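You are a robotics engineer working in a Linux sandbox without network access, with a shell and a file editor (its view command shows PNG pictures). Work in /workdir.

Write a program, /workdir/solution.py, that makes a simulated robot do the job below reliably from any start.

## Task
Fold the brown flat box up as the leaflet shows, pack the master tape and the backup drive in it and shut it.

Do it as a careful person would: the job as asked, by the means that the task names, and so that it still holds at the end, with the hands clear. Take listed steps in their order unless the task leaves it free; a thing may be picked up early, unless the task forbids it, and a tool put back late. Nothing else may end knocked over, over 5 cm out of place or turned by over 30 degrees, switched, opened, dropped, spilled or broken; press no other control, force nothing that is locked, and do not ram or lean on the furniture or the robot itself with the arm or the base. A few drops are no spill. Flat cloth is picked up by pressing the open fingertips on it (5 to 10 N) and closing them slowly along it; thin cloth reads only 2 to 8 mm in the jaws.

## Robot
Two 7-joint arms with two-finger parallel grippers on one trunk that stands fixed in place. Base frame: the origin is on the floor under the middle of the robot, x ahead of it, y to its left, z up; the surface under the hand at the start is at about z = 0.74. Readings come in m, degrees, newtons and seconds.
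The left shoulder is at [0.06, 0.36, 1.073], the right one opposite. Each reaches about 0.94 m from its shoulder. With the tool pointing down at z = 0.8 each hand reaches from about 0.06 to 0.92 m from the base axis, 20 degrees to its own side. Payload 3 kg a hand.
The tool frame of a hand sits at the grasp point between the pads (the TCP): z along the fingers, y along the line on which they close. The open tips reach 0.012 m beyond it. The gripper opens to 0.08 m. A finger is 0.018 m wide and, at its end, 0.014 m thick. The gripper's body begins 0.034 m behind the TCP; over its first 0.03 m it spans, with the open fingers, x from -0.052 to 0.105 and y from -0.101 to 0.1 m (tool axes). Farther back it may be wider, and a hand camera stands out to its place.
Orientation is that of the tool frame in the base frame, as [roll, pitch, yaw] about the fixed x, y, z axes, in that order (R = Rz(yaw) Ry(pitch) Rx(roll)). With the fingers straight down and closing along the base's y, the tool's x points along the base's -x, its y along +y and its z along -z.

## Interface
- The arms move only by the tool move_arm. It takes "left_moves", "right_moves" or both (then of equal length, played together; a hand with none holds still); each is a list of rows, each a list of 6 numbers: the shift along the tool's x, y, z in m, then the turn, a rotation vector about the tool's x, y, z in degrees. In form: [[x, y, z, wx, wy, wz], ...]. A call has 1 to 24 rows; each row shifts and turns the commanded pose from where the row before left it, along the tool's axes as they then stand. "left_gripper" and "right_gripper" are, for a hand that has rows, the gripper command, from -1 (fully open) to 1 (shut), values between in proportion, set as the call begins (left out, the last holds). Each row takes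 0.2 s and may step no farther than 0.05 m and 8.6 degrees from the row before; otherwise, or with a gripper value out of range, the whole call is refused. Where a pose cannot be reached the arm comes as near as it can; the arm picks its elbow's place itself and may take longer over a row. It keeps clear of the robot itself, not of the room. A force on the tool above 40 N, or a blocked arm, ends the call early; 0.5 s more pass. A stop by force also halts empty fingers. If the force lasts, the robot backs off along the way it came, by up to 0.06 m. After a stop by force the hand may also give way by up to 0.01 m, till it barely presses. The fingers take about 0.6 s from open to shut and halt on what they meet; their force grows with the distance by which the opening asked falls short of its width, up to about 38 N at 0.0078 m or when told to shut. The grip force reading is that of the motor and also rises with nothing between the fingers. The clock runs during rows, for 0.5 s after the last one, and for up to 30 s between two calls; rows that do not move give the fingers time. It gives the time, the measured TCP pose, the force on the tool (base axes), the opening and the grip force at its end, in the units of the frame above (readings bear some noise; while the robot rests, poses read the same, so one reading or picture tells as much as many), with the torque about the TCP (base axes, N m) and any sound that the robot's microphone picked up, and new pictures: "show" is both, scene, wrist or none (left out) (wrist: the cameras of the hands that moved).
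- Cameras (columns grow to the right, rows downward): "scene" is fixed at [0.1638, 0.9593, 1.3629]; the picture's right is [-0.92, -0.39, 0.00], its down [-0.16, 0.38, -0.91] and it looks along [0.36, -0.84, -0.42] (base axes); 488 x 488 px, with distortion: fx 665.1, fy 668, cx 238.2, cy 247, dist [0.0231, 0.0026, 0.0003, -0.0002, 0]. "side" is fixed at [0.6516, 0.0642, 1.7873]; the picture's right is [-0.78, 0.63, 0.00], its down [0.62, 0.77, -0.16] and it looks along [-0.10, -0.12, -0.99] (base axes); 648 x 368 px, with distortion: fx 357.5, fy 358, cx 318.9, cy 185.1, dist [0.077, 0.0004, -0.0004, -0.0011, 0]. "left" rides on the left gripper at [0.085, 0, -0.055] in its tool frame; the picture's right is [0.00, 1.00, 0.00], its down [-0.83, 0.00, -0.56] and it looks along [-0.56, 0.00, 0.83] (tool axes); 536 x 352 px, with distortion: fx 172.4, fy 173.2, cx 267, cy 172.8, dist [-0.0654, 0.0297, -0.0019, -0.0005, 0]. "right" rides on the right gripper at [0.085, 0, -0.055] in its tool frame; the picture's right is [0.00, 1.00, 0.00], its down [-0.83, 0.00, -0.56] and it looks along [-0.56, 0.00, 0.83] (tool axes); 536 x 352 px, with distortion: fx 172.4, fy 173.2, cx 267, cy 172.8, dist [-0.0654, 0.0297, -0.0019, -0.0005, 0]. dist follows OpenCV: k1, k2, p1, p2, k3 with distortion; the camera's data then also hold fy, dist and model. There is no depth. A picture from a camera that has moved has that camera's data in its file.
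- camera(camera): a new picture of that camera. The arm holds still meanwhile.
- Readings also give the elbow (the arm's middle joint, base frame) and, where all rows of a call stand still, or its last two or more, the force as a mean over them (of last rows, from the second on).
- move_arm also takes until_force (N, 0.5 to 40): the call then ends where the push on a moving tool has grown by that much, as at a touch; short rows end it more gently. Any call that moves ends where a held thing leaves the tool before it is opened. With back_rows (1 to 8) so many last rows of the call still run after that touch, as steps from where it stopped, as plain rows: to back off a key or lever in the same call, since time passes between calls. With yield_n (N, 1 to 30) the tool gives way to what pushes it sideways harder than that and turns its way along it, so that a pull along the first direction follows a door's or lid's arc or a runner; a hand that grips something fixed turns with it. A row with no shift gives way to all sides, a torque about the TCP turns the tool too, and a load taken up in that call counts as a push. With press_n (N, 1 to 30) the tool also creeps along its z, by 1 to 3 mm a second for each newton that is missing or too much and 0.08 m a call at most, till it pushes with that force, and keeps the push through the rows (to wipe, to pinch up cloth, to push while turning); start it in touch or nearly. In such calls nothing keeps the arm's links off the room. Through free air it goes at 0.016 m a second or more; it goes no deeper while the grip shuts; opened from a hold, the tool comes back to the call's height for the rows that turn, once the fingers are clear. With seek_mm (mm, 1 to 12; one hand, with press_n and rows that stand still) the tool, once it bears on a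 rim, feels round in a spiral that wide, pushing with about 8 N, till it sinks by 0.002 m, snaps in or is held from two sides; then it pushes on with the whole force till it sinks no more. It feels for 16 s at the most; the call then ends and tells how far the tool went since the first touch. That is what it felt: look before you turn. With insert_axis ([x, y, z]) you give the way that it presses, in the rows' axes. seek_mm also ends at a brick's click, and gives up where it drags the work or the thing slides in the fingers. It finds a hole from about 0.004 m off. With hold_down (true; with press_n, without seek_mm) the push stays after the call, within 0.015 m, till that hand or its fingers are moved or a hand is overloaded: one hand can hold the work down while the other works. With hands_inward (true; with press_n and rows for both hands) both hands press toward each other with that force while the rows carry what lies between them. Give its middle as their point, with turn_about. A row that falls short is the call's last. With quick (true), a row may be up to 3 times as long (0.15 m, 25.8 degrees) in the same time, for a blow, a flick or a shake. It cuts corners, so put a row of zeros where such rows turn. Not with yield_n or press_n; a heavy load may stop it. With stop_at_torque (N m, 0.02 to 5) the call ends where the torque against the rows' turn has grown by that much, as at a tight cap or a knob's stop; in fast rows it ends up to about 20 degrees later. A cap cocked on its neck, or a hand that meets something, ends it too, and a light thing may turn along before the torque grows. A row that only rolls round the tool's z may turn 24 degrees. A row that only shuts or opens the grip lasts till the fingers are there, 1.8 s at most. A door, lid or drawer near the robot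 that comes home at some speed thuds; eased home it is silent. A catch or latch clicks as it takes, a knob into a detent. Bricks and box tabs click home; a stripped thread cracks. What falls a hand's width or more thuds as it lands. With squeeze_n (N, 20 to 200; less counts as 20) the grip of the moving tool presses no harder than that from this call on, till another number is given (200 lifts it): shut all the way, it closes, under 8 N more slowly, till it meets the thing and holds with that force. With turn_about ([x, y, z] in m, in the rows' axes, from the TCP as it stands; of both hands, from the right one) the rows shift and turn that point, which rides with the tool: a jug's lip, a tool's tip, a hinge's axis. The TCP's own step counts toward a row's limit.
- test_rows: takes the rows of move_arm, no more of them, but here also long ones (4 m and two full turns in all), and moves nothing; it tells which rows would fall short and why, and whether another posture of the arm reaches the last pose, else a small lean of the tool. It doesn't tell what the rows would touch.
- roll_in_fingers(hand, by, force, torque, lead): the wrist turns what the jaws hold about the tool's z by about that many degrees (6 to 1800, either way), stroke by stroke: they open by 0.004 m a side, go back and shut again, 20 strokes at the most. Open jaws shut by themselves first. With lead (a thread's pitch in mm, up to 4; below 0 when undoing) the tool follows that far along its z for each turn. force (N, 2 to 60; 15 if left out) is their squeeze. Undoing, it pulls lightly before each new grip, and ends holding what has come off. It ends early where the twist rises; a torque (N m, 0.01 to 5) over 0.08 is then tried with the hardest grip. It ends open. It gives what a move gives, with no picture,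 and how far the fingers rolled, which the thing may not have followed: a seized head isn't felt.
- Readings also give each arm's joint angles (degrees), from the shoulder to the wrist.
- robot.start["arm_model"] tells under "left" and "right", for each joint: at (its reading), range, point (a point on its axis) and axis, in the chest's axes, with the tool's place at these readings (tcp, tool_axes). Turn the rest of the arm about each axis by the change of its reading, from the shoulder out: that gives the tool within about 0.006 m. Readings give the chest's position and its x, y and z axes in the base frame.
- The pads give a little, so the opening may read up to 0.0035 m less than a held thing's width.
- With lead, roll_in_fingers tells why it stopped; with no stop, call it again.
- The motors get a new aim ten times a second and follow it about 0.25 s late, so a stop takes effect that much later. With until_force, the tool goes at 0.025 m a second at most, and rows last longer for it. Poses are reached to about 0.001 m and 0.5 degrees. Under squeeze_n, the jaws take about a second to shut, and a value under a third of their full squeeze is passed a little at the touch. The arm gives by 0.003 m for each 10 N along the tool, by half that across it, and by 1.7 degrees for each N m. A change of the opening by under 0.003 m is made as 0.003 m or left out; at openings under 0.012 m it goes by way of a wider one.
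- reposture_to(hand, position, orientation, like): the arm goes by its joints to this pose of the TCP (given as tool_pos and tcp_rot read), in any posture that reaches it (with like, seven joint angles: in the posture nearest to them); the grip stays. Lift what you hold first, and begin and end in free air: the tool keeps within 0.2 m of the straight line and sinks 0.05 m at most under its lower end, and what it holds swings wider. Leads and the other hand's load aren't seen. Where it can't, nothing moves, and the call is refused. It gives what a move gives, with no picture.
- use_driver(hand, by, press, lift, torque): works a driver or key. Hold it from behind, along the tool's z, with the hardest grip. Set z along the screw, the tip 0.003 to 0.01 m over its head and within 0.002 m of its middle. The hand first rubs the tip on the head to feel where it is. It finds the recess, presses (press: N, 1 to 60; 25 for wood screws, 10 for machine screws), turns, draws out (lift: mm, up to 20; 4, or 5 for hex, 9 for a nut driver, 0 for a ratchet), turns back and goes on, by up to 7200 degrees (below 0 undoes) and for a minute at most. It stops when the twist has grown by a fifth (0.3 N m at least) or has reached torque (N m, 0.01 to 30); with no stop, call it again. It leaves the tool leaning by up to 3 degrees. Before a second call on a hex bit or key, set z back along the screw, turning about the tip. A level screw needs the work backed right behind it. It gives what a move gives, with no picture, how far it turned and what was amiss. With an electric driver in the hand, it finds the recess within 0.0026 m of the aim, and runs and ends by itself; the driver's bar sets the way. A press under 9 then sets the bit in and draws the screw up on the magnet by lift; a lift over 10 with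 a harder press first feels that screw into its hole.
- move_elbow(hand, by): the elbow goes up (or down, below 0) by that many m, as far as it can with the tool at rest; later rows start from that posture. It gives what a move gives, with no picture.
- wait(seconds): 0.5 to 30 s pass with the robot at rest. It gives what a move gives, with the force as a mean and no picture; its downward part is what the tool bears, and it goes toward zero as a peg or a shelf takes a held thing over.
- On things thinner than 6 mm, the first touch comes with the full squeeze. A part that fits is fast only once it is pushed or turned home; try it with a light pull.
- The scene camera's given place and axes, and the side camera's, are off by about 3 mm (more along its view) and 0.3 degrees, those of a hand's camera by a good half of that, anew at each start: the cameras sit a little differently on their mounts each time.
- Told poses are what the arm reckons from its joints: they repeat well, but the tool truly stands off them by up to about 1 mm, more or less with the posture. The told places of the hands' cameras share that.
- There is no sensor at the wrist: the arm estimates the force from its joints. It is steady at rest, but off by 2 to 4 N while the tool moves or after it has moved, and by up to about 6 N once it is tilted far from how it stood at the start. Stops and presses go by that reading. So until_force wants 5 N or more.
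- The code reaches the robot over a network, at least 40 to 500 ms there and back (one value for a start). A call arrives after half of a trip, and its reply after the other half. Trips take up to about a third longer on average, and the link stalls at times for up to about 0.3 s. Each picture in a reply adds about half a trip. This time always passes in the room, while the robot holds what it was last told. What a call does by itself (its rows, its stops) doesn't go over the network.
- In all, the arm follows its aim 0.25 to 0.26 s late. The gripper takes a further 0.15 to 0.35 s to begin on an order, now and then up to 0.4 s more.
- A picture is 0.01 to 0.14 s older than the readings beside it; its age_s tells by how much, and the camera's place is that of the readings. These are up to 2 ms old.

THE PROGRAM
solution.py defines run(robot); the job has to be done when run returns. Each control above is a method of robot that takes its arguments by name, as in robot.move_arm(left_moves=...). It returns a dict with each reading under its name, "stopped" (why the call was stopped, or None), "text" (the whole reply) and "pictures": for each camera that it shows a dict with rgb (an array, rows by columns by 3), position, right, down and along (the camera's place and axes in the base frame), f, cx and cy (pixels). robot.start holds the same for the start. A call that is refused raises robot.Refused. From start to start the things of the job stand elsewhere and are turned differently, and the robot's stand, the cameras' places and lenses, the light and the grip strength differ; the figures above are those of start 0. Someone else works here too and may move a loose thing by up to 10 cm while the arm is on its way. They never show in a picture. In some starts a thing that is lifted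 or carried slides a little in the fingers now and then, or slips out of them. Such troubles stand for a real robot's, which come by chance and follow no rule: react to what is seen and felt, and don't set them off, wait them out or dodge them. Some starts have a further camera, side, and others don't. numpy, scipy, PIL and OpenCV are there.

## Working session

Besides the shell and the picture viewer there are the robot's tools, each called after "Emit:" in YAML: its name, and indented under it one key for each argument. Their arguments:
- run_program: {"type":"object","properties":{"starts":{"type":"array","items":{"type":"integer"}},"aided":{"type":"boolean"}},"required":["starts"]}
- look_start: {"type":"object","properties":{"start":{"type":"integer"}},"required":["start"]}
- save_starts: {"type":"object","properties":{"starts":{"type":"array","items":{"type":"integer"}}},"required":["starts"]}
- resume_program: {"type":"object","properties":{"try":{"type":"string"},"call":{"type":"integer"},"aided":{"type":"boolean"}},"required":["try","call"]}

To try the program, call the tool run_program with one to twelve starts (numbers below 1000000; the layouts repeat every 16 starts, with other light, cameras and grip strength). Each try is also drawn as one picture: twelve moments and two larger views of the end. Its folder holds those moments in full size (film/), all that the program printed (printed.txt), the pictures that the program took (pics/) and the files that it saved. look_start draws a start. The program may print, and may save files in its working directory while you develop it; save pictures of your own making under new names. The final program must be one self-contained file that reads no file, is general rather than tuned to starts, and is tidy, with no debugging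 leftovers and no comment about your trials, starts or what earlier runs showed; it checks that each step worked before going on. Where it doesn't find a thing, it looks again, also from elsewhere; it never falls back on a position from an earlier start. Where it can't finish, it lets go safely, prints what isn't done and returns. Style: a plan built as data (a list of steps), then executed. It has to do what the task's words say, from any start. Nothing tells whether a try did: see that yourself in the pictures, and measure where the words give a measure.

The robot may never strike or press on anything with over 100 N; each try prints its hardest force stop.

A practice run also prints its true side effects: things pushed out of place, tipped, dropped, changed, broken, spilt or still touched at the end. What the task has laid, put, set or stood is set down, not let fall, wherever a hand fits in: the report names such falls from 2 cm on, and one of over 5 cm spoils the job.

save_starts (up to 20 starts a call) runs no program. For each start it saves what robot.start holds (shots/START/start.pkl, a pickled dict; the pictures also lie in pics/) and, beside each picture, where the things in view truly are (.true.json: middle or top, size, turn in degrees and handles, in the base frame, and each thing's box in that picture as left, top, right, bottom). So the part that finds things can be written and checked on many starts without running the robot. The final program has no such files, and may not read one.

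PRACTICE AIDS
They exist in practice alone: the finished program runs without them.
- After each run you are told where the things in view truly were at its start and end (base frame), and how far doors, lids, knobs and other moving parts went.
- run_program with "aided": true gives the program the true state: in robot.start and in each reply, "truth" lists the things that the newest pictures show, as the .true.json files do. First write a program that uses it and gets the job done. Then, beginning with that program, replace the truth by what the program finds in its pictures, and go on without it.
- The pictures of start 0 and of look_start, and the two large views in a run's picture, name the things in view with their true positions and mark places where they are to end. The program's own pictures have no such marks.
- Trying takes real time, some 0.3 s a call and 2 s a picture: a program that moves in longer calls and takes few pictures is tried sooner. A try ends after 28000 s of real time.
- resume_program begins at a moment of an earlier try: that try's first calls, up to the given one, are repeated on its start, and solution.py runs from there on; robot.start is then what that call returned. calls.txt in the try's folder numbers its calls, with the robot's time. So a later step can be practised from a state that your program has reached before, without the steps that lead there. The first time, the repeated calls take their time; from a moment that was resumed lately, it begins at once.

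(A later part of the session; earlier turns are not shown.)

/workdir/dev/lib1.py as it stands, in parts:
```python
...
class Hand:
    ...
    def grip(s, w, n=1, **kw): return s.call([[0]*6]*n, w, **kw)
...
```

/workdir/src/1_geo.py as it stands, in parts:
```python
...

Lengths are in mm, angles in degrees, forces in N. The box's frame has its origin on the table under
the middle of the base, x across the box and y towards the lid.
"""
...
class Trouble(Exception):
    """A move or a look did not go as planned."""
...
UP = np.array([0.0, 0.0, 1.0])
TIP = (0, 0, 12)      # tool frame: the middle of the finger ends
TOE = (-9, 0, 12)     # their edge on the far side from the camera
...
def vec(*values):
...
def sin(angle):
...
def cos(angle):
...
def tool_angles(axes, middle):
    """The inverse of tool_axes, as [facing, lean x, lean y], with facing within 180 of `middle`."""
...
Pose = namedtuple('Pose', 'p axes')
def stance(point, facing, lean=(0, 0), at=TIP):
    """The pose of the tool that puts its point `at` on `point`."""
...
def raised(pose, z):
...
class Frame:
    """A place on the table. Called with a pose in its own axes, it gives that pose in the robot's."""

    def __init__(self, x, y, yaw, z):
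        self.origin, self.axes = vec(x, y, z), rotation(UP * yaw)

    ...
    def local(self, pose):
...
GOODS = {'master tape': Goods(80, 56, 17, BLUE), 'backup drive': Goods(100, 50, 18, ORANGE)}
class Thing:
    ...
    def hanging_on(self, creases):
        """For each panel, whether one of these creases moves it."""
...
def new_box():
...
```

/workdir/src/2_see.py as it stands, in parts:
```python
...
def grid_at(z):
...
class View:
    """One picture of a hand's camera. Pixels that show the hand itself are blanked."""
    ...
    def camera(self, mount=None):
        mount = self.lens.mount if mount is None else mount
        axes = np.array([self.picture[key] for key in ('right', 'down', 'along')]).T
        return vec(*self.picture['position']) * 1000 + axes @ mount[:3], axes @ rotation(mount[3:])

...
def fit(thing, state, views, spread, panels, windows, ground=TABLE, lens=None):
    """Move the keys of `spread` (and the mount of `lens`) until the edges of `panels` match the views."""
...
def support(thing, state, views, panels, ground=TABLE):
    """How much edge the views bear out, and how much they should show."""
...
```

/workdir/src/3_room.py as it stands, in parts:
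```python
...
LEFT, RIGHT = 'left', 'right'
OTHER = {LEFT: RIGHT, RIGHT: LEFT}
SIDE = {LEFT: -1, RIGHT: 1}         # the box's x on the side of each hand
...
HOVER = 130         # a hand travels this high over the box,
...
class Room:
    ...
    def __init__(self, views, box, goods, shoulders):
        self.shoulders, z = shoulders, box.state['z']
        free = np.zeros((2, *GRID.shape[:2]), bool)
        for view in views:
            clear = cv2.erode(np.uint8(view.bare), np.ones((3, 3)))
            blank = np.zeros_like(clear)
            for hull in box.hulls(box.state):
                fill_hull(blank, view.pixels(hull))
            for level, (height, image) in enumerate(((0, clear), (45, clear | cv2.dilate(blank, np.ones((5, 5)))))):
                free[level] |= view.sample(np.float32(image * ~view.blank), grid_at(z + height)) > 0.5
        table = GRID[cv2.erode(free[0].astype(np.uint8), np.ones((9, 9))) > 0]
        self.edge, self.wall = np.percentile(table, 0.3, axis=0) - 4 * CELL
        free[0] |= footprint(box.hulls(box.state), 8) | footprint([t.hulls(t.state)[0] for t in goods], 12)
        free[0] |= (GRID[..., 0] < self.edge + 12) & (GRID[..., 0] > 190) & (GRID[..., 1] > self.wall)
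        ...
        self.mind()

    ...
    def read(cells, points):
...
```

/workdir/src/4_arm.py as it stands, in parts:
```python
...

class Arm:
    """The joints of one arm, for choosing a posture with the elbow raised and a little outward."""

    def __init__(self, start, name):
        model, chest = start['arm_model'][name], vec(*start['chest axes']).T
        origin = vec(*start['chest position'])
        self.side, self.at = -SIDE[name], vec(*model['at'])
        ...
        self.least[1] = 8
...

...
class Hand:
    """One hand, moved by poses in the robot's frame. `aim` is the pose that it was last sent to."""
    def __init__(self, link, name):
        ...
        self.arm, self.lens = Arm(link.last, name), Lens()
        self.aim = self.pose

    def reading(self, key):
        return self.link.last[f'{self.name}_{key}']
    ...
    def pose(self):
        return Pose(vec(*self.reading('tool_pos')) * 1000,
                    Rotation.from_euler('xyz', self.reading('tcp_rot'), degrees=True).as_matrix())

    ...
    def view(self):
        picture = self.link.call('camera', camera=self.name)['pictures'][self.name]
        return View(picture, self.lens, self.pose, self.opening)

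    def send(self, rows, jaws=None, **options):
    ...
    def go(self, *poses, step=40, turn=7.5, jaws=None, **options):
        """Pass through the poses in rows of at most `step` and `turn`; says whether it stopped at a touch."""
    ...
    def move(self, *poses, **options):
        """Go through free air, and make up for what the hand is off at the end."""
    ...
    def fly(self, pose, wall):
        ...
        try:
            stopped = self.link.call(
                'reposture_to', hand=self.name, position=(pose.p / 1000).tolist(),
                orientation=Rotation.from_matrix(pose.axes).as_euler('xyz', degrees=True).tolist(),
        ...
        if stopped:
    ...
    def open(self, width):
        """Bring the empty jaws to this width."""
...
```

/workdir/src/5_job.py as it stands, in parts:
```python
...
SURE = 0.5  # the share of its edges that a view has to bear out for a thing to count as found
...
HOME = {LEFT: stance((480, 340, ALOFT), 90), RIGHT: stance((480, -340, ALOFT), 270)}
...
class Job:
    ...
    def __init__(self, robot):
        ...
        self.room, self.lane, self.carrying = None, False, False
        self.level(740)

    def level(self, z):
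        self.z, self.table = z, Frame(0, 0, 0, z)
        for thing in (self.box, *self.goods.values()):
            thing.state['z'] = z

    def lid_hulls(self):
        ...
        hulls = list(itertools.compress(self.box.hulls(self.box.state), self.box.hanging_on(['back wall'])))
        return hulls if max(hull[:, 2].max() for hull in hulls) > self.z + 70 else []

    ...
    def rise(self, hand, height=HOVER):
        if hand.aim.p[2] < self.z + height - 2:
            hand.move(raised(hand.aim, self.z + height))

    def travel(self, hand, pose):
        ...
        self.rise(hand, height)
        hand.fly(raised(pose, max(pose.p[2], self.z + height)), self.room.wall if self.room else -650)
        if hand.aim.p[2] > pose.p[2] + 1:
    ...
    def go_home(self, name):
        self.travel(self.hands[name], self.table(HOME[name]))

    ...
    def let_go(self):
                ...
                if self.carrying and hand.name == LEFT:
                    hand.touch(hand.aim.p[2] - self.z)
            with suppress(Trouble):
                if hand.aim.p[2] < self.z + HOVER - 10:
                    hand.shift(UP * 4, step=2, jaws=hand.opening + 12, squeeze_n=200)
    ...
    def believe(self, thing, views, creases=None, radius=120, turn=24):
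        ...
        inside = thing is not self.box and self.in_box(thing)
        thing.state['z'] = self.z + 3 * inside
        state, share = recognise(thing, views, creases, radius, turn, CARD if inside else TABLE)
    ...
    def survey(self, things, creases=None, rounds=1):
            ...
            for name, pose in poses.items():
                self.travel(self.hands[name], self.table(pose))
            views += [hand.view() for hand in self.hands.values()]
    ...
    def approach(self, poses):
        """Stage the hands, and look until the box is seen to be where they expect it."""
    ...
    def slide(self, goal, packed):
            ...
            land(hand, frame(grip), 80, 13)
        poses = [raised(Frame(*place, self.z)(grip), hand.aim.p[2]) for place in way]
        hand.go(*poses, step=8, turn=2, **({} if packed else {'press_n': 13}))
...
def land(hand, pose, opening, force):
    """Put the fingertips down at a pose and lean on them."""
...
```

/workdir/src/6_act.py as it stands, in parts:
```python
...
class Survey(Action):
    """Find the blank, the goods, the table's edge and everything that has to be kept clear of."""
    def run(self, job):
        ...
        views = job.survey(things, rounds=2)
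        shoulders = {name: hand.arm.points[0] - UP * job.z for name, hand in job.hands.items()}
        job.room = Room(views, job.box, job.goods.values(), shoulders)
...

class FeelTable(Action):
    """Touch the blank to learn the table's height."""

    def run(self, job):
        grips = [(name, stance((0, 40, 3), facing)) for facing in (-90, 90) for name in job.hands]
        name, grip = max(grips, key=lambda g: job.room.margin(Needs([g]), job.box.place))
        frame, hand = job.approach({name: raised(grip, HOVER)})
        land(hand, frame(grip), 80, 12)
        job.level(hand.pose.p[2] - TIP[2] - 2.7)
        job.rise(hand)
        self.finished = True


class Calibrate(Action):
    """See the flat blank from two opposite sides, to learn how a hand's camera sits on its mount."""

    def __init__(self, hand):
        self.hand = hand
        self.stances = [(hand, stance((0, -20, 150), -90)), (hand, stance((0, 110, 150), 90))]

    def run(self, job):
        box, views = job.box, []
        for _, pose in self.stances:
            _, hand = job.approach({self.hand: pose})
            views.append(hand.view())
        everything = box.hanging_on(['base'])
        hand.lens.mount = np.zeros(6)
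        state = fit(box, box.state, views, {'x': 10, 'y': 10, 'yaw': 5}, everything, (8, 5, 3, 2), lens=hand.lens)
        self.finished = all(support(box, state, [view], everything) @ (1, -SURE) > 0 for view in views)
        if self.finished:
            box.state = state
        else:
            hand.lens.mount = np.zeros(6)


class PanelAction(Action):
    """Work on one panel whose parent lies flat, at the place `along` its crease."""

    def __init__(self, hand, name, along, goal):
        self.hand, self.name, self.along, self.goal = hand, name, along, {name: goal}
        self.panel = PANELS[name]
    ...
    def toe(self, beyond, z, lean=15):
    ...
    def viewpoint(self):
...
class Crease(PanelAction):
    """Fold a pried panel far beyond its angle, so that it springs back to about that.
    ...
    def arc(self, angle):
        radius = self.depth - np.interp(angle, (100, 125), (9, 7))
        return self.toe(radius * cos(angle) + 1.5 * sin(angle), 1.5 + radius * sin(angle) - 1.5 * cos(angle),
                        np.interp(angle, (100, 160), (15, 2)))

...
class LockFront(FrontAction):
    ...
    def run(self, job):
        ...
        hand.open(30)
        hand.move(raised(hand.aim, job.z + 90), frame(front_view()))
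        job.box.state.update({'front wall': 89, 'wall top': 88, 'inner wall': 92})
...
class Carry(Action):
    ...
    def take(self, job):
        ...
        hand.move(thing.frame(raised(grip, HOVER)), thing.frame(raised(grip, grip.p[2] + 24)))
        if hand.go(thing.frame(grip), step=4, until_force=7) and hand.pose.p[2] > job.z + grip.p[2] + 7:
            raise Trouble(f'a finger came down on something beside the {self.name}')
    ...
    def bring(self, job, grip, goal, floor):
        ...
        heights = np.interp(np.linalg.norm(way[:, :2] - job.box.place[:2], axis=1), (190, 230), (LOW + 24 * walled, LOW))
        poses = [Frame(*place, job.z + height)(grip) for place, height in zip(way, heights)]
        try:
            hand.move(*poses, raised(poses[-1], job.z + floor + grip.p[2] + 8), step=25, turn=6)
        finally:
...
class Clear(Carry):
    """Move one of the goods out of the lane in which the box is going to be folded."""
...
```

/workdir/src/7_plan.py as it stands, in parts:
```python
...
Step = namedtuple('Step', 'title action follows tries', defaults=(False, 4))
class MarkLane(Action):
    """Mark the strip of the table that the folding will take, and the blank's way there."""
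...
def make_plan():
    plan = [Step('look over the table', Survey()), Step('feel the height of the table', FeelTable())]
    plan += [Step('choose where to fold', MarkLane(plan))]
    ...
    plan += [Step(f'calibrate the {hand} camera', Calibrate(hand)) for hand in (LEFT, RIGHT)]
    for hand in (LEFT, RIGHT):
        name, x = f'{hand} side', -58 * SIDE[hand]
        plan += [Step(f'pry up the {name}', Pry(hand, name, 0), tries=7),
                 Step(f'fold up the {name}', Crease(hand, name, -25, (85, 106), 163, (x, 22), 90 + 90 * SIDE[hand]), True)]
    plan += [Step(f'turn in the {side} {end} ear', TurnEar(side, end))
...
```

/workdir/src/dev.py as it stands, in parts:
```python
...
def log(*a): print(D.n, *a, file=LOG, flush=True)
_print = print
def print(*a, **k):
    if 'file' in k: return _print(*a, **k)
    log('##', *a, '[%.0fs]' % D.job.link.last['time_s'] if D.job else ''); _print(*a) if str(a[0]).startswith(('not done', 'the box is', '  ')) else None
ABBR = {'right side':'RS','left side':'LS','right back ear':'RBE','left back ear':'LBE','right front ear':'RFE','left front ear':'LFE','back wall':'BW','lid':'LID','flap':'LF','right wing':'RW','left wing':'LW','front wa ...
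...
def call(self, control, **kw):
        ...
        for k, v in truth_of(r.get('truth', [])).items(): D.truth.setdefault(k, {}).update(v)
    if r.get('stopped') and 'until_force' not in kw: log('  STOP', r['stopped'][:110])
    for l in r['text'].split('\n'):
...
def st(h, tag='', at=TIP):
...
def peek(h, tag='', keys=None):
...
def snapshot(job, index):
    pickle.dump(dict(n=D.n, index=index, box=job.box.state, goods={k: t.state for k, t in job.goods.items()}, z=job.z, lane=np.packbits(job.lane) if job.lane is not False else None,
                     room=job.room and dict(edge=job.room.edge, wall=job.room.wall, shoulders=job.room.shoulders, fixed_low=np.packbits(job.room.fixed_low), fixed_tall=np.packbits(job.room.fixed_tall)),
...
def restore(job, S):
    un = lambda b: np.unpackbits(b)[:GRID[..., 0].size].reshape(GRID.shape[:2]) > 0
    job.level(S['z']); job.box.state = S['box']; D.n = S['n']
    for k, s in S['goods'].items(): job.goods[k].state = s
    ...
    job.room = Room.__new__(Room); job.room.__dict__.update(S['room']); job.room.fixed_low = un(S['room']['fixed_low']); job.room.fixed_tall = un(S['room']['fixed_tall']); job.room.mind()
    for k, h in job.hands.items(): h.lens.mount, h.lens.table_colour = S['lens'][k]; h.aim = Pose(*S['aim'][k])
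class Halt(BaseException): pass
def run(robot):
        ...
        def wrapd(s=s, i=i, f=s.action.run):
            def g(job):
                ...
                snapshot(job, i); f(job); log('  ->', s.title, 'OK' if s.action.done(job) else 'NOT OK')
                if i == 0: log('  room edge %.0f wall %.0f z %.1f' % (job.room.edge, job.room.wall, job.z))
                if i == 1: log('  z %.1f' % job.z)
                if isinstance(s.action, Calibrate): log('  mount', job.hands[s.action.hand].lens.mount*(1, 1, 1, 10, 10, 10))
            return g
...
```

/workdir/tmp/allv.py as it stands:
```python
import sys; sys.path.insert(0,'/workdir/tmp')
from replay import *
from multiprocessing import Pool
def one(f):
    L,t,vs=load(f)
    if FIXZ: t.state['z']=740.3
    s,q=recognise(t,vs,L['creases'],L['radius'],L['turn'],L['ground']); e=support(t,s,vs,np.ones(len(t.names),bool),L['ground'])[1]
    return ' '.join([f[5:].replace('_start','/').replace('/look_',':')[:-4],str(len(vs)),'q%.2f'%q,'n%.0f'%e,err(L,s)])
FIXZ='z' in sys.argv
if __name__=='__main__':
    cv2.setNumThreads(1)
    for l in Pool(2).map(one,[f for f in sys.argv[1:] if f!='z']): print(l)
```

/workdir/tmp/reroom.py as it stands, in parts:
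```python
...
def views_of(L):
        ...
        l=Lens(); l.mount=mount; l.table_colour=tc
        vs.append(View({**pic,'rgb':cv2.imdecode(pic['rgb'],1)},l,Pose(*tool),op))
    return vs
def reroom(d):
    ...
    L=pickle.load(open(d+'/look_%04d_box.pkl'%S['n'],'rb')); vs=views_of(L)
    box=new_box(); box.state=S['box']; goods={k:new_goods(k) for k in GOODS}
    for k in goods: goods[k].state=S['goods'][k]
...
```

```bash
cd /workdir; sed -n '117,128p' dev/ops.py; grep -n "def land" -A8 dev/lib1.py; grep -h "crease(b" dev/*.py | grep -v def | sort | uniq | head -20; for r in $(grep -l "crease(b, .*43\|crease(b, L, X, (-86" runs/0[345]*/solution.py 2>/dev/null | head -30); do d=$(dirname $r); ls $d/log.txt >/dev/null 2>&1 && grep -H "LS=" $d/log.txt | head -3| cut -c1-150; done | head -20
```

```text
def crease(b, h, X, hinge, out, L=43, end=165, press=0):
    d = vec(out)
    def P(r, z, lean=15): return X.pose(A(*hinge, z)+d*r, out, d[:2]*lean, C)
    def arc(t):
        rho = np.interp(t, (100, 125), (L-9, L-7))
        return P(rho*cosd(t)+1.5*sind(t), 1.5+rho*sind(t)-1.5*cosd(t), np.interp(t, (100, 160), (15, 2)))
    h.over(P(L+6, 7), w=0, z=60)
    h.go(P(L-3, 7), P(.73*L, .68*L-8), *[arc(t) for t in range(50, end-5, 15)], arc(end), step=7); st(h, X, 'push', C)
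    if press: h.press(press, 10)
    st(h, X, 'end', C); look(b, h.name)
    back = min(75, .56*end-18)
    h.go(*[arc(t) for t in np.arange(end-15, back, -15)], arc(back), P(L*cosd(back)+8, L+14), step=8)
156:def land(h, X, p, az, lean=(0, 0), w=0, n=20, at=TIP, z=130):
157-    p = A(*p)
158-    h.over(X.pose(p+(0, 0, 10), az, lean, at), z=z, w=w)
159-    h.go(X.pose(p+(0, 0, -6), az, lean, at), step=3, until_force=6)
160-    bear(h, n); st(h, X, 'land', at)
161-
162-def joints(b): log('  J', *[A(*h.read('joint angles')).round().astype(int) for h in (b.L, b.R)], round(b.L.swivel()), round(b.R.swivel()))
163-AM = {'arm_model': {'left': {'at': [2.87, 1.82, 3.45, 122.62, -0.1, 55.55, 6.44], 'range': [[-164.0, 164.0], [-99.0, 99.0], [-164.0, 164.0], [6.0, 174.0], [-164.0, 164.0], [-33.0, 179.0], [-209.0, 119.0]], 'point': [[0.06, 0.36, 0.0], [0.06, 0.36, 0.0], [0.07, 0.3595, 0.3158], [0.152, 0.3504, 0.3132], [0.5131, 0.3102, 0.1642], [0.5131, 0.3102, 0.1642], [0.6006, 0.3004, 0.0572]], 'axis': [[0.0, 0.0, -1.0], [0.05, 0.9987, 0.0], [-0.0316, 0.0016, -0.9995], [0.11, 0.9939, -0.0019], [-0.8197, 0.0918, 0.5654], [0.111, 0.9938, -0.0004], [-0.0003, 0.0004, 1.0]], 'slides': [False, False, False, False, False, False, False], 'tcp': [0.6006, 0.3003, -0.0428], 'tool_axes': [[-1.0, -0.0012, -0.0003], [-0.0012, 1.0, -0.0004], [0.0003, -0.0004, -1.0]]}, 'right': {'at': [11.46, 4.91, 5.26, 112.58, -0.47, 62.53, 16.85], 'range': [[-164.0, 164.0], [-99.0, 99.0], [-164.0, 164.0], [6.0, 174.0], [-164.0, 164.0], [-33.0, 179.0], [-209.0, 119.0]], 'point': [[0.06, -0.36, 0.0], [0.06, -0.36, 0.0], [0.0865, -0.3546, 0.3148], [0.1653, -0.331, 0.3078], [0.5278, -0.2214, 0.2039], [0.5278, -0.2214, 0.2039], [0.612, -0.1957, 0.0969]], 'axis': [[0.0, 0.0, 1.0], [-0.1986, 0.9801, 0.0], [0.084, 0.017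, 0.9963], [-0.2873, 0.9578, 0.0078], [0.8488, 0.2583, -0.4613], [-0.2909, 0.9568, 0.0006], [-0.0002, 0.0006, -1.0]], 'slides': [False, False, False, False, False, False, False], 'tcp': [0.612, -0.1957, -0.0031], 'tool_axes': [[-1.0, -0.0011, 0.0002], [-0.0011, 1.0, 0.0006], [-0.0002, 0.0006, -1.0]]}}, 'chest axes': [[1.0, 0.0004, 0.0], [-0.0004, 1.0, 0.0], [0.0, 0.0, 1.0]], 'chest position': [-0.0001, 0.0, 1.0728]}
runs/050_start0/log.txt:LOOK 1  box 410 -29 y-90 t0 LF=91 WT=88 IW=91 FW=89 LW=78 RS=91 RBE=84 RW=78 LS=91 LBE=79
runs/050_start0/log.txt:LOOK 12  box 410 -29 y-90 t0 LW=159 RW=78 LF=91 LBE=79 RBE=84 LS=91 RS=91 IW=91 WT=88 FW=89
runs/050_start0/log.txt:LOOK 14  box 410 -29 y-90 t0 LW=172 RW=78 LF=91 LBE=79 RBE=84 LS=91 RS=91 IW=91 WT=88 FW=89
runs/051_start0/log.txt:LOOK 1  box 410 -29 y-90 t0 LF=98 RS=91 LW=96 WT=88 IW=91 FW=89 RBE=84 RW=97 LS=91 LBE=79
runs/051_start0/log.txt:LOOK 6  box 412 -20 y-72 t1 RS=91 LF=98 IW=92 FW=89 WT=88 RW=97 RBE=84 LW=96 LS=91 LBE=79
runs/052_start0/log.txt:LOOK 1  box 410 -29 y-90 t0 LF=98 RS=91 LW=96 WT=88 IW=91 FW=89 RBE=84 RW=97 LS=91 LBE=79
runs/052_start0/log.txt:LOOK 9  box 403 -30 y-88 t0 LW=90 RS=91 LBE=82 LID=80 LS=89 IW=92 FW=89 WT=87 BW=29 LF=98 RBE=85 RW=97
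runs/052_start0/log.txt:LOOK 11  box 414 -30 y-91 t1 LW=91 RS=90 LBE=80 LID=45 IW=92 FW=89 WT=87 LF=98 BW=9 RBE=85 LS=89 RW=97
runs/053_start0/log.txt:LOOK 1  box 412 -20 y-72 t0 RS=90 BW=42 LID=42 IW=99 FW=89 WT=80 LBE=84 RBE=86 RW=96 LW=91 LF=98 LS=88
runs/054_start0/log.txt:LOOK 1  box 412 -20 y-72 t0 RS=90 BW=42 LID=42 IW=99 FW=89 WT=80 LBE=84 RBE=86 RW=96 LW=91 LF=98 LS=88
runs/054_start0/log.txt:LOOK 7  box 460 -56 y-65 t0 LF=98 LID=41 LW=91 RW=96 RS=90 LBE=84 BW=40 WT=80 RBE=86 IW=99 FW=89 LS=88
runs/054_start0/log.txt:LOOK 11  box 460 -56 y-65 t0 RS=90 LW=91 RW=96 WT=80 RBE=86 IW=99 FW=89 LF=98 LS=88 LID=41 LBE=84 BW=40
runs/055_start0/log.txt:LOOK 1  box 412 -20 y-72 t0 RS=90 BW=42 LID=42 IW=99 FW=89 WT=80 LBE=84 RBE=86 RW=96 LW=91 LF=98 LS=88
runs/055_start0/log.txt:LOOK 8  box 460 -56 y-65 t0 LF=98 LID=41 LW=91 RW=96 RS=90 LBE=84 BW=40 WT=80 RBE=86 IW=99 FW=89 LS=88
runs/055_start0/log.txt:LOOK 12  box 460 -56 y-65 t0 RS=90 LW=91 RW=96 WT=80 RBE=86 IW=99 FW=89 LF=98 LS=88 LID=41 LBE=84 BW=40
runs/056_start0/log.txt:LOOK 1  box 461 -59 y-65 t0 WT=79 FW=90 BW=91 IW=100 LBE=90 RBE=90 LID=89 LW=91 RW=96 LS=89 RS=90
runs/056_start0/log.txt:LOOK 3  box 461 -59 y-65 t0 WT=79 FW=90 BW=91 IW=100 RBE=90 LBE=90 LID=92 LW=91 RW=96 LS=89 RS=90
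runs/056_start0/log.txt:LOOK 5  box 461 -59 y-65 t0 WT=79 FW=90 BW=91 IW=100 RBE=90 LBE=90 LID=92 LW=91 RW=96 LS=89 RS=90
runs/057_start0/log.txt:LOOK 1  box 410 -29 y-90 t0 LBE=79 RBE=84 LW=78 RW=78 LF=20 LS=91 RS=91 IW=91 WT=88 FW=89
runs/057_start0/log.txt:LOOK 7  box 410 -29 y-90 t0 LF=117 LBE=79 RBE=84 LID=2 LW=78 RW=78 LS=91 RS=91 IW=91 WT=88 FW=89
```

```bash
cd /workdir/src; cat > x.py <<'E'
_bear=Hand.bear
def bear(self,force):
    st(self,'pre'); _bear(self,force); st(self,'bear'); log(tool_angles(self.pose.axes,90), vec(*self.reading('torque'))*10)
Hand.bear=bear
_go=Hand.go
def crun(self, job):
    frame, hand, holder = job.approach({self.hand: self.viewpoint(), OTHER[self.hand]: raised(self.hold, HOVER)})
    depth, clear = self.depth, min(75, 0.56 * self.peak - 18)
    hand.open(0)
    land(holder, frame(self.hold), 80, 23)
    hand.move(frame(self.viewpoint()), frame(self.toe(depth + 6, 7)))
    path = [self.toe(depth - 3, 7), self.toe(0.73 * depth, 0.68 * depth - 8)]
    path += [self.arc(angle) for angle in np.arange(50, 141, 15)]
    hand.go(*map(frame, path), step=7); st(hand,'140',TOE); peek(hand)
    for a in (150,156,163):
        hand.go(frame(self.arc(a)), step=7); st(hand,str(a),TOE); log(self.arc(a).p+self.arc(a).axes@TOE); peek(hand)
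    path = [self.arc(angle) for angle in [*np.arange(self.peak - 15, clear, -15), clear]]
    hand.go(*map(frame, path + [self.toe(depth * cos(clear) + 8, depth + 14)]), step=8); peek(hand)
    raise Halt
Crease.run=crun
E
./mk.py LAST=8 NOFIX=1 RESUME=063:10 EXTRA=x.py
```

```text
1637 lines
```

Emit:
resume_program:
  try: "063_start7"
  call: 10
  aided: true

```text
start 7: the program ran to its end; ended at 195 s after 105 calls; force stops 0; side effects: masters box is still touched; masters box back is still touched; picture: runs/064_start7/film.png
truly, at the start (base frame, m): brown flat box middle [0.533, -0.047, 0.741], turned -93.0 degrees; master tape middle [0.555, 0.146, 0.748], turned -15.0 degrees; brown flat box inside top [0.535, -0.047, 0.743], turned -93.0 degrees; backup drive middle [0.78, 0.147, 0.749], turned -132.0 degrees; brown flat box right back ear middle [0.624, -0.16, 0.741], turned to 0.0 degrees (shut 90.0, open 0.0); brown flat box right lid wing middle [0.721, -0.156, 0.741], turned to 0.0 degrees (shut 90.0, open 0.0); brown flat box right side middle [0.527, -0.155, 0.741], turned to 0.0 degrees (shut 90.0, open 0.0); brown flat box back wall middle [0.631, -0.052, 0.741], turned to -0.0 degrees (shut 90.0, open 0.0); brown flat box lid middle [0.724, -0.058, 0.741], turned to 0.0 degrees (shut 90.0, open 0.0); purple strip knob middle [0.508, 0.328, 0.749], turned -110.0 degrees; brown strip knob middle [0.568, 0.276, 0.749], turned -80.0 degrees; brown flat box right front ear middle [0.426, -0.149, 0.741], turned to -0.0 degrees (shut 90.0, open 0.0); orange fader cap middle [0.568, 0.328, 0.748], turned -105.0 degrees; brown strip knob middle [0.508, 0.38, 0.749], turned -125.0 degrees; brown flat box lid flap middle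 [0.812, -0.063, 0.741], turned to 0.0 degrees (shut 90.0, open 0.0); red key cap middle [0.568, 0.38, 0.747], turned -78.0 degrees
truly, at the end (base frame, m): brown flat box middle [0.532, -0.036, 0.741], turned -95.0 degrees; master tape middle [0.496, 0.231, 0.748], turned 90.0 degrees; brown flat box inside top [0.534, -0.036, 0.743], turned -95.0 degrees; backup drive middle [0.785, 0.237, 0.749], turned -90.0 degrees; brown flat box left side middle [0.539, 0.054, 0.763], turned to 79.9 degrees (shut 90.0, open 0.0); brown flat box right side middle [0.523, -0.144, 0.742], turned to 0.2 degrees (shut 90.0, open 0.0); brown flat box left front ear middle [0.441, 0.069, 0.761], turned to -15.6 degrees (shut 90.0, open 0.0); brown flat box back wall middle [0.63, -0.044, 0.741], turned to 0.1 degrees (shut 90.0, open 0.0); brown flat box right back ear middle [0.621, -0.151, 0.742], turned to 0.2 degrees (shut 90.0, open 0.0); brown flat box left back ear middle [0.636, 0.053, 0.761], turned to -15.7 degrees (shut 90.0, open 0.0); brown flat box front wall middle [0.434, -0.028, 0.742], turned to 0.1 degrees (shut 90.0, open 0.0); brown flat box right front ear middle [0.423, -0.136, 0.742], turned to 0.4 degrees (shut 90.0, open 0.0); brown flat box wall top middle [0.409, -0.026, 0.742], turned to -0.0 degrees (shut 90.0, open 0.0); brown flat box lid middle [0.723, -0.051, 0.742], turned to -0.1 degrees (shut 90.0, open 0.0); brown flat box right lid wing middle [0.718, -0.149, 0.742], turned to 0.0 degrees (shut 90.0, open 0.0); brown flat box inner wall middle [0.385, -0.024, 0.742], turned to -0.0 degrees (shut 90.0, open 0.0)
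truly, parts that move: brown flat box right back ear turns from 90 (shut) to 0 (open) degrees: 0 at the start, 0 to 0.2 on the way, 0.2 at the end; brown flat box right lid wing turns from 90 (shut) to 0 (open) degrees: 0 at the start, 0 to 0 on the way, 0 at the end; brown flat box right side turns from 90 (shut) to 0 (open) degrees: 0 at the start, 0 to 0.2 on the way, 0.2 at the end; brown flat box back wall turns from 90 (shut) to 0 (open) degrees: -0 at the start, -0 to 0.1 on the way, 0.1 at the end; brown flat box lid turns from 90 (shut) to 0 (open) degrees: 0 at the start, -0.1 to 0 on the way, -0.1 at the end; brown flat box right front ear turns from 90 (shut) to 0 (open) degrees: -0 at the start, -0 to 0.4 on the way, 0.4 at the end; brown flat box lid flap turns from 90 (shut) to 0 (open) degrees: 0 at the start, 0 to 0 on the way, -0 at the end; brown flat box left back ear turns from 90 (shut) to 0 (open) degrees: 0 at the start, -32.6 to 0.3 on the way, -15.7 at the end
```

```bash
cd /workdir; ./L
```

```text
== runs/064_start7
10 ## feel the height of the table [20s]
13 see box 1 [539 -51 -94] q0.79 err [5.9 -4.3 -0.6] 
15 pre l [0.2 40.3 5.5] F [-0.6 0.9 1.1] w80.1
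17 bear l [0.5 40.5 5.3] F [-2.9 -0.2 10.7] w79.8
17 [176.5 -0.1 0.1] [0.3 0.5 -1.8]
18 -> feel the height of the table OK
18 z 742.6
18 ## choose where to fold [32s]
18 -> choose where to fold OK
18 ## move the master tape out of the way [32s]
20 see master 1 [557 149 -15] q0.79 err [1.7 2.7 0.3] 
32 see master 1 [494 231 90] q0.83 err [-2.2 0.2 -0.4] 
32 -> move the master tape out of the way OK
32 ## move the backup drive out of the way [61s]
34 see backup 1 [783 151 -132] q0.92 err [2.9 4 -0.4] 
45 see backup 1 [784 239 -91] q0.89 err [-1.3 2.4 -0.9] 
45 -> move the backup drive out of the way OK
45 ## calibrate the left camera [82s]
49 see box 1 [535 -52 -94] q0.79 err [1.6 -5.2 -0.6] 
52 see box 1 [539 -45 -93] q0.78 err [6 2.4 -0.3] 
53 -> calibrate the left camera OK
53 mount [2.9 1.9 0.8 0.5 1.7 0.3]
53 ## calibrate the right camera [96s]
57 see box 1 [531 -47 -93] q0.68 err [-1.5 -0.3 -0.3] 
60 see box 1 [536 -46 -93] q0.71 err [3.3 0.9 -0.3] 
61 -> calibrate the right camera OK
61 mount [0.6 2.7 -1 -0.6 0.3 0 ]
61 ## pry up the left side [113s]
66 see box 1 [537 -47 -94] q0.81 err [3.6 -0.4 -0.6] 
78 see box 1 [533 -37 -95] q0.92 err [1.1 0.5 -0.9] LS 3/0 
78 -> pry up the left side NOT OK
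78 ## pry up the left side [142s]
80 see box 1 [534 -37 -94] q0.80 err [2.4 -0.1 -0.4] 
95 see box 1 [533 -36 -95] q0.86 err [1.5 -0.1 -0.1] LS 19/19 
95 -> pry up the left side OK
95 ## fold up the left side [170s]
99 see box 1 [533 -36 -95] q0.87 err [0.8 0.3 -0.1] 
102 pre r [48.9 21.8 3 ] F [-0.9 -1.4 1.8] w80.1
104 bear r [48.8 21.9 2.5] F [2.9 -5.6 20.9] w80.1
104 [264.8 -1.1 -11.8] [-2.2 0.4 1.6]
106 140 l [-60.9 -24.5 27 ] F [-3.4 1.4 4.5] w0.0
107 peek 532 -36 -95 LS=134
108 150 l [-58.5 -24.6 24.6] F [-8.3 -1.9 9.1] w0.0
108 [-56.1 -25 20.8]
109 peek 532 -36 -95 LS=140 LBE=-9 LFE=-9
110 156 l [-56.6 -24.5 22.7] F [-7.5 0 13.8] w0.0
110 [-54.2 -25 17.5]
111 peek 532 -36 -95 LS=144 LBE=-20 LFE=-20
112 163 l [-54.9 -24.2 20.2] F [-10.4 -2.4 16.6] w0.0
112 [-52.5 -25 13.5]
113 peek 532 -36 -95 LS=148 LBE=-33 LFE=-33
115 peek 532 -36 -95 LS=80 LBE=-16 LFE=-16
115 halt
115 real 131s
```

```bash
cd /workdir; grep -HE -B1 -A2 "[LR]S=1[4-7][0-9]" runs/0[0-4]*/log.txt | sed 's/runs\///; s/_start0.log.txt//; s/  */ /g' | cut -c1-140 | tail -42
```

```text
032-14 push l p [-54.2 -18.8 14.1] F [-26.3 -4. 22.5] w0.0
032:LOOK 15 box 513 -48 y-87 t0 LS=158 LFE=-63 RS=19 LBE=-71
032-LOOK 17 box 513 -48 y-87 t0 LS=83 RS=19 LFE=-29 LBE=-33
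032-== LS 18
--
032-28 push r p [ 54.6 -18.4 14.9] F [20.4 -4.2 21. ] w0.0
032:LOOK 29 box 514 -46 y-87 t0 RS=158 LS=83 RFE=-61 LBE=-33 RBE=-68 LFE=-29
032-LOOK 31 box 514 -46 y-87 t0 LS=83 RS=81 RFE=-28 LBE=-33 RBE=-32 LFE=-29
032-== RS 31
--
033-45 push l p [-58.8 -35.4 24.4] F [-7.2 0.1 9.9] w0.0
033:LOOK 46 box 514 -53 y-88 t0 LS=140 RS=22 LFE=-10 LBE=-10
033-47 push l p [-56.2 -35.3 21.2] F [-8.1 -1.1 14.7] w0.0
033:LOOK 48 box 514 -53 y-88 t0 LS=145 RS=22 LFE=-24 LBE=-23
033-49 push l p [-54.5 -35.3 18.8] F [-8.1 -0.5 18.4] w0.0
033:LOOK 50 box 514 -53 y-88 t0 LS=150 RS=22 LFE=-41 LBE=-40
033-LOOK 52 box 514 -53 y-88 t0 RS=22 LS=80 LFE=-21 LBE=-21
033-== LS 54
--
036-14 push l p [-54.2 -25.3 23.5] F [-14.2 -2.1 9.5] w0.0
036:LOOK 15 box 514 -54 y-88 t0 LS=144 RS=22 LFE=-20 LBE=-20
036-18 push l p [-48.5 -25.3 22.4] F [-3.6 1.3 9.3] w0.0
036:LOOK 19 box 515 -59 y-88 t0 LS=146 LFE=-23 RS=22 LBE=-23
036-20 press l p [-43.3 -24.4 17.4] F [-6.3 0.4 27.3] w0.0
036:LOOK 21 box 515 -61 y-88 t0 LS=152 LFE=-37 LBE=-38 RS=22
036-22 press l p [-40.8 -24.6 12. ] F [ 1.1 0.8 24.6] w0.0
036:LOOK 23 box 515 -62 y-88 t0 LS=162 LFE=-72 LBE=-72 RS=22
036:LOOK 25 box 515 -61 y-88 t0 LS=162 LFE=-78 LBE=-78 RS=22
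036-LOOK 27 box 513 -48 y-88 t0 LS=95 LFE=-39 LBE=-40 RS=22
036-== LS 30
--
036-42 push r p [ 54.5 -23.8 23. ] F [15. -3.4 9. ] w0.0
036:LOOK 43 box 513 -48 y-88 t0 RS=145 LS=94 RFE=-23 LBE=-40 RBE=-23 LFE=-39
036-46 push r p [ 47.9 -23.8 22. ] F [ 0.4 0.5 10.5] w0.0
036:LOOK 47 box 513 -41 y-88 t0 RS=147 RFE=-27 RBE=-27 LS=94 LBE=-40 LFE=-39
036-48 press r p [ 44.2 -23.5 16.7] F [ 6.8 -2.1 27.5] w0.0
036:LOOK 49 box 513 -41 y-88 t0 RS=154 RFE=-44 RBE=-45 LS=94 LBE=-40 LFE=-39
036-50 press r p [ 42.1 -23.5 11.1] F [ 5.1 -1.6 29.5] w0.0
036:LOOK 51 box 514 -41 y-88 t0 RS=163 RFE=-78 RBE=-78 LS=94 LBE=-40 LFE=-39
036:LOOK 53 box 514 -40 y-88 t0 RS=163 RFE=-79 RBE=-79 LS=94 LBE=-40 LFE=-39
036-LOOK 55 box 510 -52 y-87 t0 RS=98 RFE=-45 RBE=-45 LS=94 LBE=-40 LFE=-39
036-== RS 57
```

```bash
cd /workdir; grep -n "def " runs/036_start0/solution.py | tail -8; awk '/^def (overfold2|crease|side|run|fold)/{p=1} p' runs/036_start0/solution.py | tail -32 | cut -c1-220; sed -n '1,16p' runs/036_start0/log.txt | cut -c1-120
```

```text
184:    def P(r, z, ln): return X.pose(A(*hinge, z)+d*r, az, d[:2]*ln, at)
185:    def arc(t, ln=None):
198:def ear(b, h, X, s, f):
200:    def B(x, r, w, z=22): return X.pose((s*(x+7.25+w/2), f*(73+r*k), z), az)
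208:def clamp(g, X, s, y=45, x=86.5, az=-90, lean=20):
211:def chain(b, h, X, x=45):
212:    def B(y, z, lean, w, back=0): return X.pose((x, y, z), 0, (0, -lean), (0, -(w/2+back), 12))
219:def run(robot):
def run(robot):
    global WAIT
    b = Bot(robot); L, R = b.L, b.R
    X = look(b, 'left')
    L.over(X.pose((-160, -35, 90), -90), z=90); WAIT = 1
    hold(R, X, 58, 22); overfold(b, L, R, X, (-86.5, -25), 180, -90, away=X.pose((170, 22, 100), 0)); X = look(b, 'left'); R.over(X.pose((160, -35, 100), -90), z=100); L.over(X.pose((-120, 22, 100), 180), z=100); log('==
    WAIT = 30
    hold(L, X, 58, 22); overfold(b, R, L, X, (86.5, -25), 0, -90, away=X.pose((-170, 22, 100), 180)); X = look(b, 'right'); R.over(X.pose((160, 22, 100), 0), z=100); log('== RS', b.n)
    b.last = b.r.wait(seconds=30); b.n += 1; look(b)
LOOK 1  box 514 -53 y-88 t0 LS=23 RS=22
  ELB left 3 29 -> 50 0.0 [-0.3  0.4  0.3]
9 land r p [58.6 22.   3. ] F [ 4.9 -4.2 21.9] w80.1
14 push l p [-54.2 -25.3  23.5] F [-14.2  -2.1   9.5] w0.0
LOOK 15  box 514 -54 y-88 t0 LS=144 RS=22 LFE=-20 LBE=-20
18 push l p [-48.5 -25.3  22.4] F [-3.6  1.3  9.3] w0.0
LOOK 19  box 515 -59 y-88 t0 LS=146 LFE=-23 RS=22 LBE=-23
20 press l p [-43.3 -24.4  17.4] F [-6.3  0.4 27.3] w0.0
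LOOK 21  box 515 -61 y-88 t0 LS=152 LFE=-37 LBE=-38 RS=22
22 press l p [-40.8 -24.6  12. ] F [ 1.1  0.8 24.6] w0.0
LOOK 23  box 515 -62 y-88 t0 LS=162 LFE=-72 LBE=-72 RS=22
LOOK 25  box 515 -61 y-88 t0 LS=162 LFE=-78 LBE=-78 RS=22
LOOK 27  box 513 -48 y-88 t0 LS=95 LFE=-39 LBE=-40 RS=22
== LS 30
  ELB left 32 65 -> 46 0.0 [-0.2 -0.4 -0.1]
37 land l p [-57.7  22.3   2.2] F [-5.9 -4.9 23. ] w80.1
```

```bash
cd /workdir; sed -n '181,197p' runs/036_start0/solution.py | cut -c1-240; grep -hE "LFE=-|LFE=[0-9]" runs/03[7-9]*/log.txt runs/04[0-3]*/log.txt | sed 's/  */ /g' | cut -c1-120 | awk 'NR%6==1' | head -12
```

```text
C = (-9, 0, 12)
def overfold(b, h, g, X, hinge, out, az, L=43, l1=20, away=None):
    d = vec(out); sy = -np.sign(turn(az)[:, 1]@d); at = (0, sy*14.5, 12)
    def P(r, z, ln): return X.pose(A(*hinge, z)+d*r, az, d[:2]*ln, at)
    def arc(t, ln=None):
        rho = np.interp(t, (110, 135), (L-9, L-3))
        return P(rho*cosd(t)+1.5*sind(t), 1.5+rho*sind(t)-1.5*cosd(t), 15+(l1-15)*min(1, t/110) if ln is None else ln)
    h.over(P(L+7, 9.5, 15), w=0, z=80)
    h.go(P(L-10, 9.5, 15), *[arc(t) for t in range(35, 140, 15)], step=7)
    h.go(arc(140), arc(155), step=3); st(h, X, 'push', at); look(b, h.name)
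    g.up(80); g.free(away)
    h.go(arc(155, 8), arc(158, 0), step=3, deg=4); st(h, X, 'push', at); look(b, h.name)
    v = h.R.T@X.R@d*-.001
    for i in range(2):
        h.call([[*map(float, v*(1-i)), 0, 0, 0]]*5+[[0]*6]*3, press_n=30, insert_axis=h.axis()); h.sync(); st(h, X, 'press', at); look(b, h.name)
    b.last = b.r.wait(seconds=WAIT); b.n += 1; look(b, h.name)
    h.go(*[arc(t, ln) for t, ln in ((160, 0), (140, 10), (120, 15), (100, 20), (85, 20))], P(18, L+14, l1), step=8)
LOOK 1 box 510 -52 y-87 t0 RS=98 RBE=-45 LS=94 LBE=-40 RFE=-45 LFE=-39
LOOK 30 box 510 -52 y-87 t0 LBE=156 LFE=77 LS=90 RS=98 RBE=-45 RFE=-45
LOOK 28 box 510 -52 y-87 t0 RFE=85 RS=90 RBE=-45 LFE=77 LS=90 LBE=80
LOOK 64 box 533 -51 y-86 t2 LBE=79 IW=77 LS=89 WT=11 RFE=85 FW=18 BW=1 LFE=78 RS=90 RBE=85
LOOK 76 box 539 -51 y-84 t1 RFE=86 LBE=79 LS=90 IW=142 FW=22 WT=10 RS=90 LFE=86 BW=-1 RBE=85
LOOK 6 box 535 -50 y-85 t0 LBE=79 IW=91 RFE=89 LS=90 WT=3 FW=78 RS=89 LFE=89 RBE=85
LOOK 24 box 532 -50 y-87 t0 RFE=90 LBE=79 IW=128 FW=91 WT=45 LS=91 RS=91 LFE=90 RBE=85
LOOK 13 box 530 -51 y-87 t0 RFE=90 LFE=90 IW=129 FW=91 WT=37 RS=91 LS=91 RBE=85 LBE=79
LOOK 26 box 530 -51 y-87 t0 RFE=90 IW=114 FW=90 WT=54 LFE=90 RS=91 LS=91 RBE=85 LBE=79
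```

```bash
cd /workdir; cat > tmp/ed.py <<'E'
import sys
def sub(f,*pairs):
    p='/workdir/src/'+f if not f.startswith('/') else f
    import glob; p=glob.glob(p+'*')[0]; s=open(p).read()
    for a,b in zip(pairs[::2],pairs[1::2]):
        if a not in s: print('MISSING in',f,':',a[:70]); continue
        s=s.replace(a,b)
    open(p,'w').write(s)
def between(f,a,b,new):
    import glob; p=glob.glob('/workdir/src/'+f+'*')[0]; s=open(p).read(); i=s.index(a); j=s.index(b,i) if b else len(s)
    open(p,'w').write(s[:i]+new+s[j:])
E
python3 - <<'E'
import sys; sys.path.insert(0,'/workdir/tmp')
from ed import *
sub('1_',"def __init__(self, x, y, yaw, z):","def __init__(self, x, y, yaw, z=0):",
"""Lengths are in mm, angles in degrees, forces in N. The box's frame has its origin on the table under
the middle of the base, x across the box and y towards the lid.""",
"""Lengths are in mm, angles in degrees, forces in N. Places are in the robot's axes, with heights counted
from the table. The box's frame has its origin under the middle of the base, x across the box and y
towards the lid.""")
sub('2_',"return vec(*self.picture['position']) * 1000 + axes @ mount[:3]","return self.picture['position'] + axes @ mount[:3]")
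sub('3_',"self.shoulders, z = shoulders, box.state['z']","self.shoulders = shoulders","grid_at(z + height)","grid_at(height)")
sub('4_',"""class Arm:
""","""TABLE_HEIGHT = 740


class Arm:
""","origin = vec(*start['chest position'])","origin = vec(*start['chest position']) - UP * TABLE_HEIGHT / 1000",
"""        self.aim = self.pose

    def reading""","""        self.offset = UP * TABLE_HEIGHT  # what the arm's own reckoning adds to a place
        self.aim = self.pose

    def reading""",
"vec(*self.reading('tool_pos')) * 1000,","vec(*self.reading('tool_pos')) * 1000 - self.offset,",
"""        return View(picture, self.lens, self.pose, self.opening)
""","""        picture = {**picture, 'position': vec(*picture['position']) * 1000 - self.offset}
        return View(picture, self.lens, self.pose, self.opening)

    def correct(self, error):
        \"\"\"Take account of the hand's places having been reckoned too great by this much.\"\"\"
        self.offset = self.offset + error
        self.aim = Pose(self.aim.p - error, self.aim.axes)
""","position=(pose.p / 1000).tolist()","position=((pose.p + self.offset) / 1000).tolist()")
sub('5_',"""        self.level(740)

    def level(self, z):
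        self.z, self.table = z, Frame(0, 0, 0, z)
        for thing in (self.box, *self.goods.values()):
            thing.state['z'] = z
""","","> self.z + 70","> 70","< self.z + height - 2","< height - 2","raised(hand.aim, self.z + height)","raised(hand.aim, height)",
"max(pose.p[2], self.z + height)","max(pose.p[2], height)","self.table(HOME[name])","HOME[name]","hand.aim.p[2] - self.z","hand.aim.p[2]",
"< self.z + HOVER - 10","< HOVER - 10","self.z + 3 * inside","3 * inside","self.table(pose)","pose","Frame(*place, self.z)","Frame(*place)")
sub('6_',"hand.arm.points[0] - UP * job.z","hand.arm.points[0]","raised(hand.aim, job.z + 90)","raised(hand.aim, 90)","> job.z + grip.p[2] + 7","> grip.p[2] + 7",
"job.z + height","height","job.z + floor","floor")
between('6_',"class FeelTable","class PanelAction",'''class FeelTable(Action):
    """Touch the blank, to learn at what height a hand's arm reckons the table to be."""

    def __init__(self, hand):
        self.hand, self.grip = hand, stance((0, 0, 3), -90)
        self.stances, self.feet = [(hand, self.grip)], [(0, 0)]

    def run(self, job):
        frame, hand = job.approach({self.hand: raised(self.grip, HOVER)})
        land(hand, frame(self.grip), 80, 12)
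        hand.correct(UP * (hand.pose.p[2] - self.grip.p[2] + 0.3))
        job.rise(hand)
        self.finished = True


class Calibrate(Action):
    """Each hand sees the flat blank from two opposite sides.

    That tells how its camera sits on its mount, and how far the two arms' reckonings are apart.
    """
    poses = [stance((0, -20, 150), -90), stance((0, 110, 150), 90)]
    stances = list(itertools.product((LEFT, RIGHT), poses))

    def run(self, job):
        box, everything, places = job.box, job.box.hanging_on(['base']), []
        for name, hand in job.hands.items():
            views = [job.approach({name: pose})[1].view() for pose in self.poses]
            hand.lens.mount = np.zeros(6)
            state = fit(box, box.state, views, {'x': 10, 'y': 10, 'yaw': 5}, everything, (8, 5, 3, 2), lens=hand.lens)
            if any(support(box, state, [view], everything) @ (1, -SURE) < 0 for view in views):
                hand.lens.mount = np.zeros(6)
                raise Trouble('the views of the blank do not agree')
            box.state = state
            places.append(box.frame.origin)
        self.finished = np.linalg.norm(places[0] - places[1]) < 8
        if self.finished:
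            job.hands[LEFT].correct(places[0] - places[1])


''')
sub('6_',"""        radius = self.depth - np.interp(angle, (100, 125), (9, 7))
        return self.toe(radius * cos(angle) + 1.5 * sin(angle), 1.5 + radius * sin(angle) - 1.5 * cos(angle),
                        np.interp(angle, (100, 160), (15, 2)))""",
"""        radius = self.depth - np.interp(angle, (100, 125, 140), (9, 6, 0))
        return self.toe(radius * cos(angle) + 1.5 * sin(angle) - np.interp(angle, (125, 140), (0, 6)),
                        1.5 + radius * sin(angle) - 1.5 * cos(angle), np.interp(angle, (100, 150), (15, 0)))""")
between('7_',"    plan = [Step('look over","    for hand in (LEFT, RIGHT):\n        name, x = f'{hand} side'","""    plan = [Step('look over the table', Survey())]
    plan += [Step('choose where to fold', MarkLane(plan))]
    plan += [Step(f'move the {name} out of the way', Clear(name), tries=5) for name in GOODS]
    plan += [Step(f'feel the table with the {hand} hand', FeelTable(hand)) for hand in (RIGHT, LEFT)]
    plan += [Step('calibrate the cameras', Calibrate())]
""")
sub('7_',"(85, 106), 163, (x, 22), 90 + 90 * SIDE[hand])","(84, 106), 158, (x, 22), 90 + 90 * SIDE[hand], 26)")
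sub('dev',"z=job.z, ","offset={k: h.offset for k, h in job.hands.items()}, ","job.level(S['z']); ","","h.aim = Pose(*S['aim'][k])","h.aim = Pose(*S['aim'][k]); h.offset = S['offset'][k]",
"wall %.0f z %.1f' % (job.room.edge, job.room.wall, job.z))","wall %.0f' % (job.room.edge, job.room.wall))","                if i == 1: log('  z %.1f' % job.z)\n","",
"log('  mount', job.hands[s.action.hand].lens.mount*(1, 1, 1, 10, 10, 10))","log('  mount', *[np.r_[h.lens.mount*(1, 1, 1, 10, 10, 10), h.offset] for h in job.hands.values()])",
"log('  STOP', r['stopped'][:110])","log('  STOP', r['stopped'][:64])","log('##', *a,","log('##', *[str(x)[:90] for x in a],","_print(*a) if","_print(str(a[0])[:80]) if")
sub('/workdir/tmp/reroom.py',"        vs.append(View(","        if abs(pic['position'][2])<3: pic={**pic,'position':vec(*pic['position'])*1000-UP*740}; tool=(tool[0]-UP*740,tool[1])\n        vs.append(View(",
"    box=new_box(); box.state","    for s in (S['box'],*S['goods'].values()): s['z']=0\n    if S['room']['shoulders']['left'][2]>700: 1/0\n    box=new_box(); box.state")
sub('/workdir/tmp/allv.py',"740.3","0")
E
grep -n "job.z\|self.z\b" src/*.py
cd src; cat > x.py <<'E'
_send=Hand.send
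def send(self,rows,jaws=None,**o):
    try: return _send(self,rows,jaws,**o)
    finally:
        if getattr(D,'tr',0) and self.pose.p[2]<40:
            p=D.job.box.frame.local(self.pose); log('   ',self.name[0],p.p+p.axes@TIP,tool_angles(p.axes,0)[1:],'F',D.job.box.frame.axes.T@self.reading('force'),'w%.1f g%.0f'%(self.opening,self.reading('grip_force')), 'P' if 'press_n' in o else '')
Hand.send=send
def traced(cls):
    f=cls.run
    def g(self,job):
        D.tr=1
        try: f(self,job)
        finally: D.tr=0
    cls.run=g
traced(Pry); traced(Crease)
E
./mk.py LAST=10 NOFIX=1 EXTRA=x.py
```

```text
1641 lines
```

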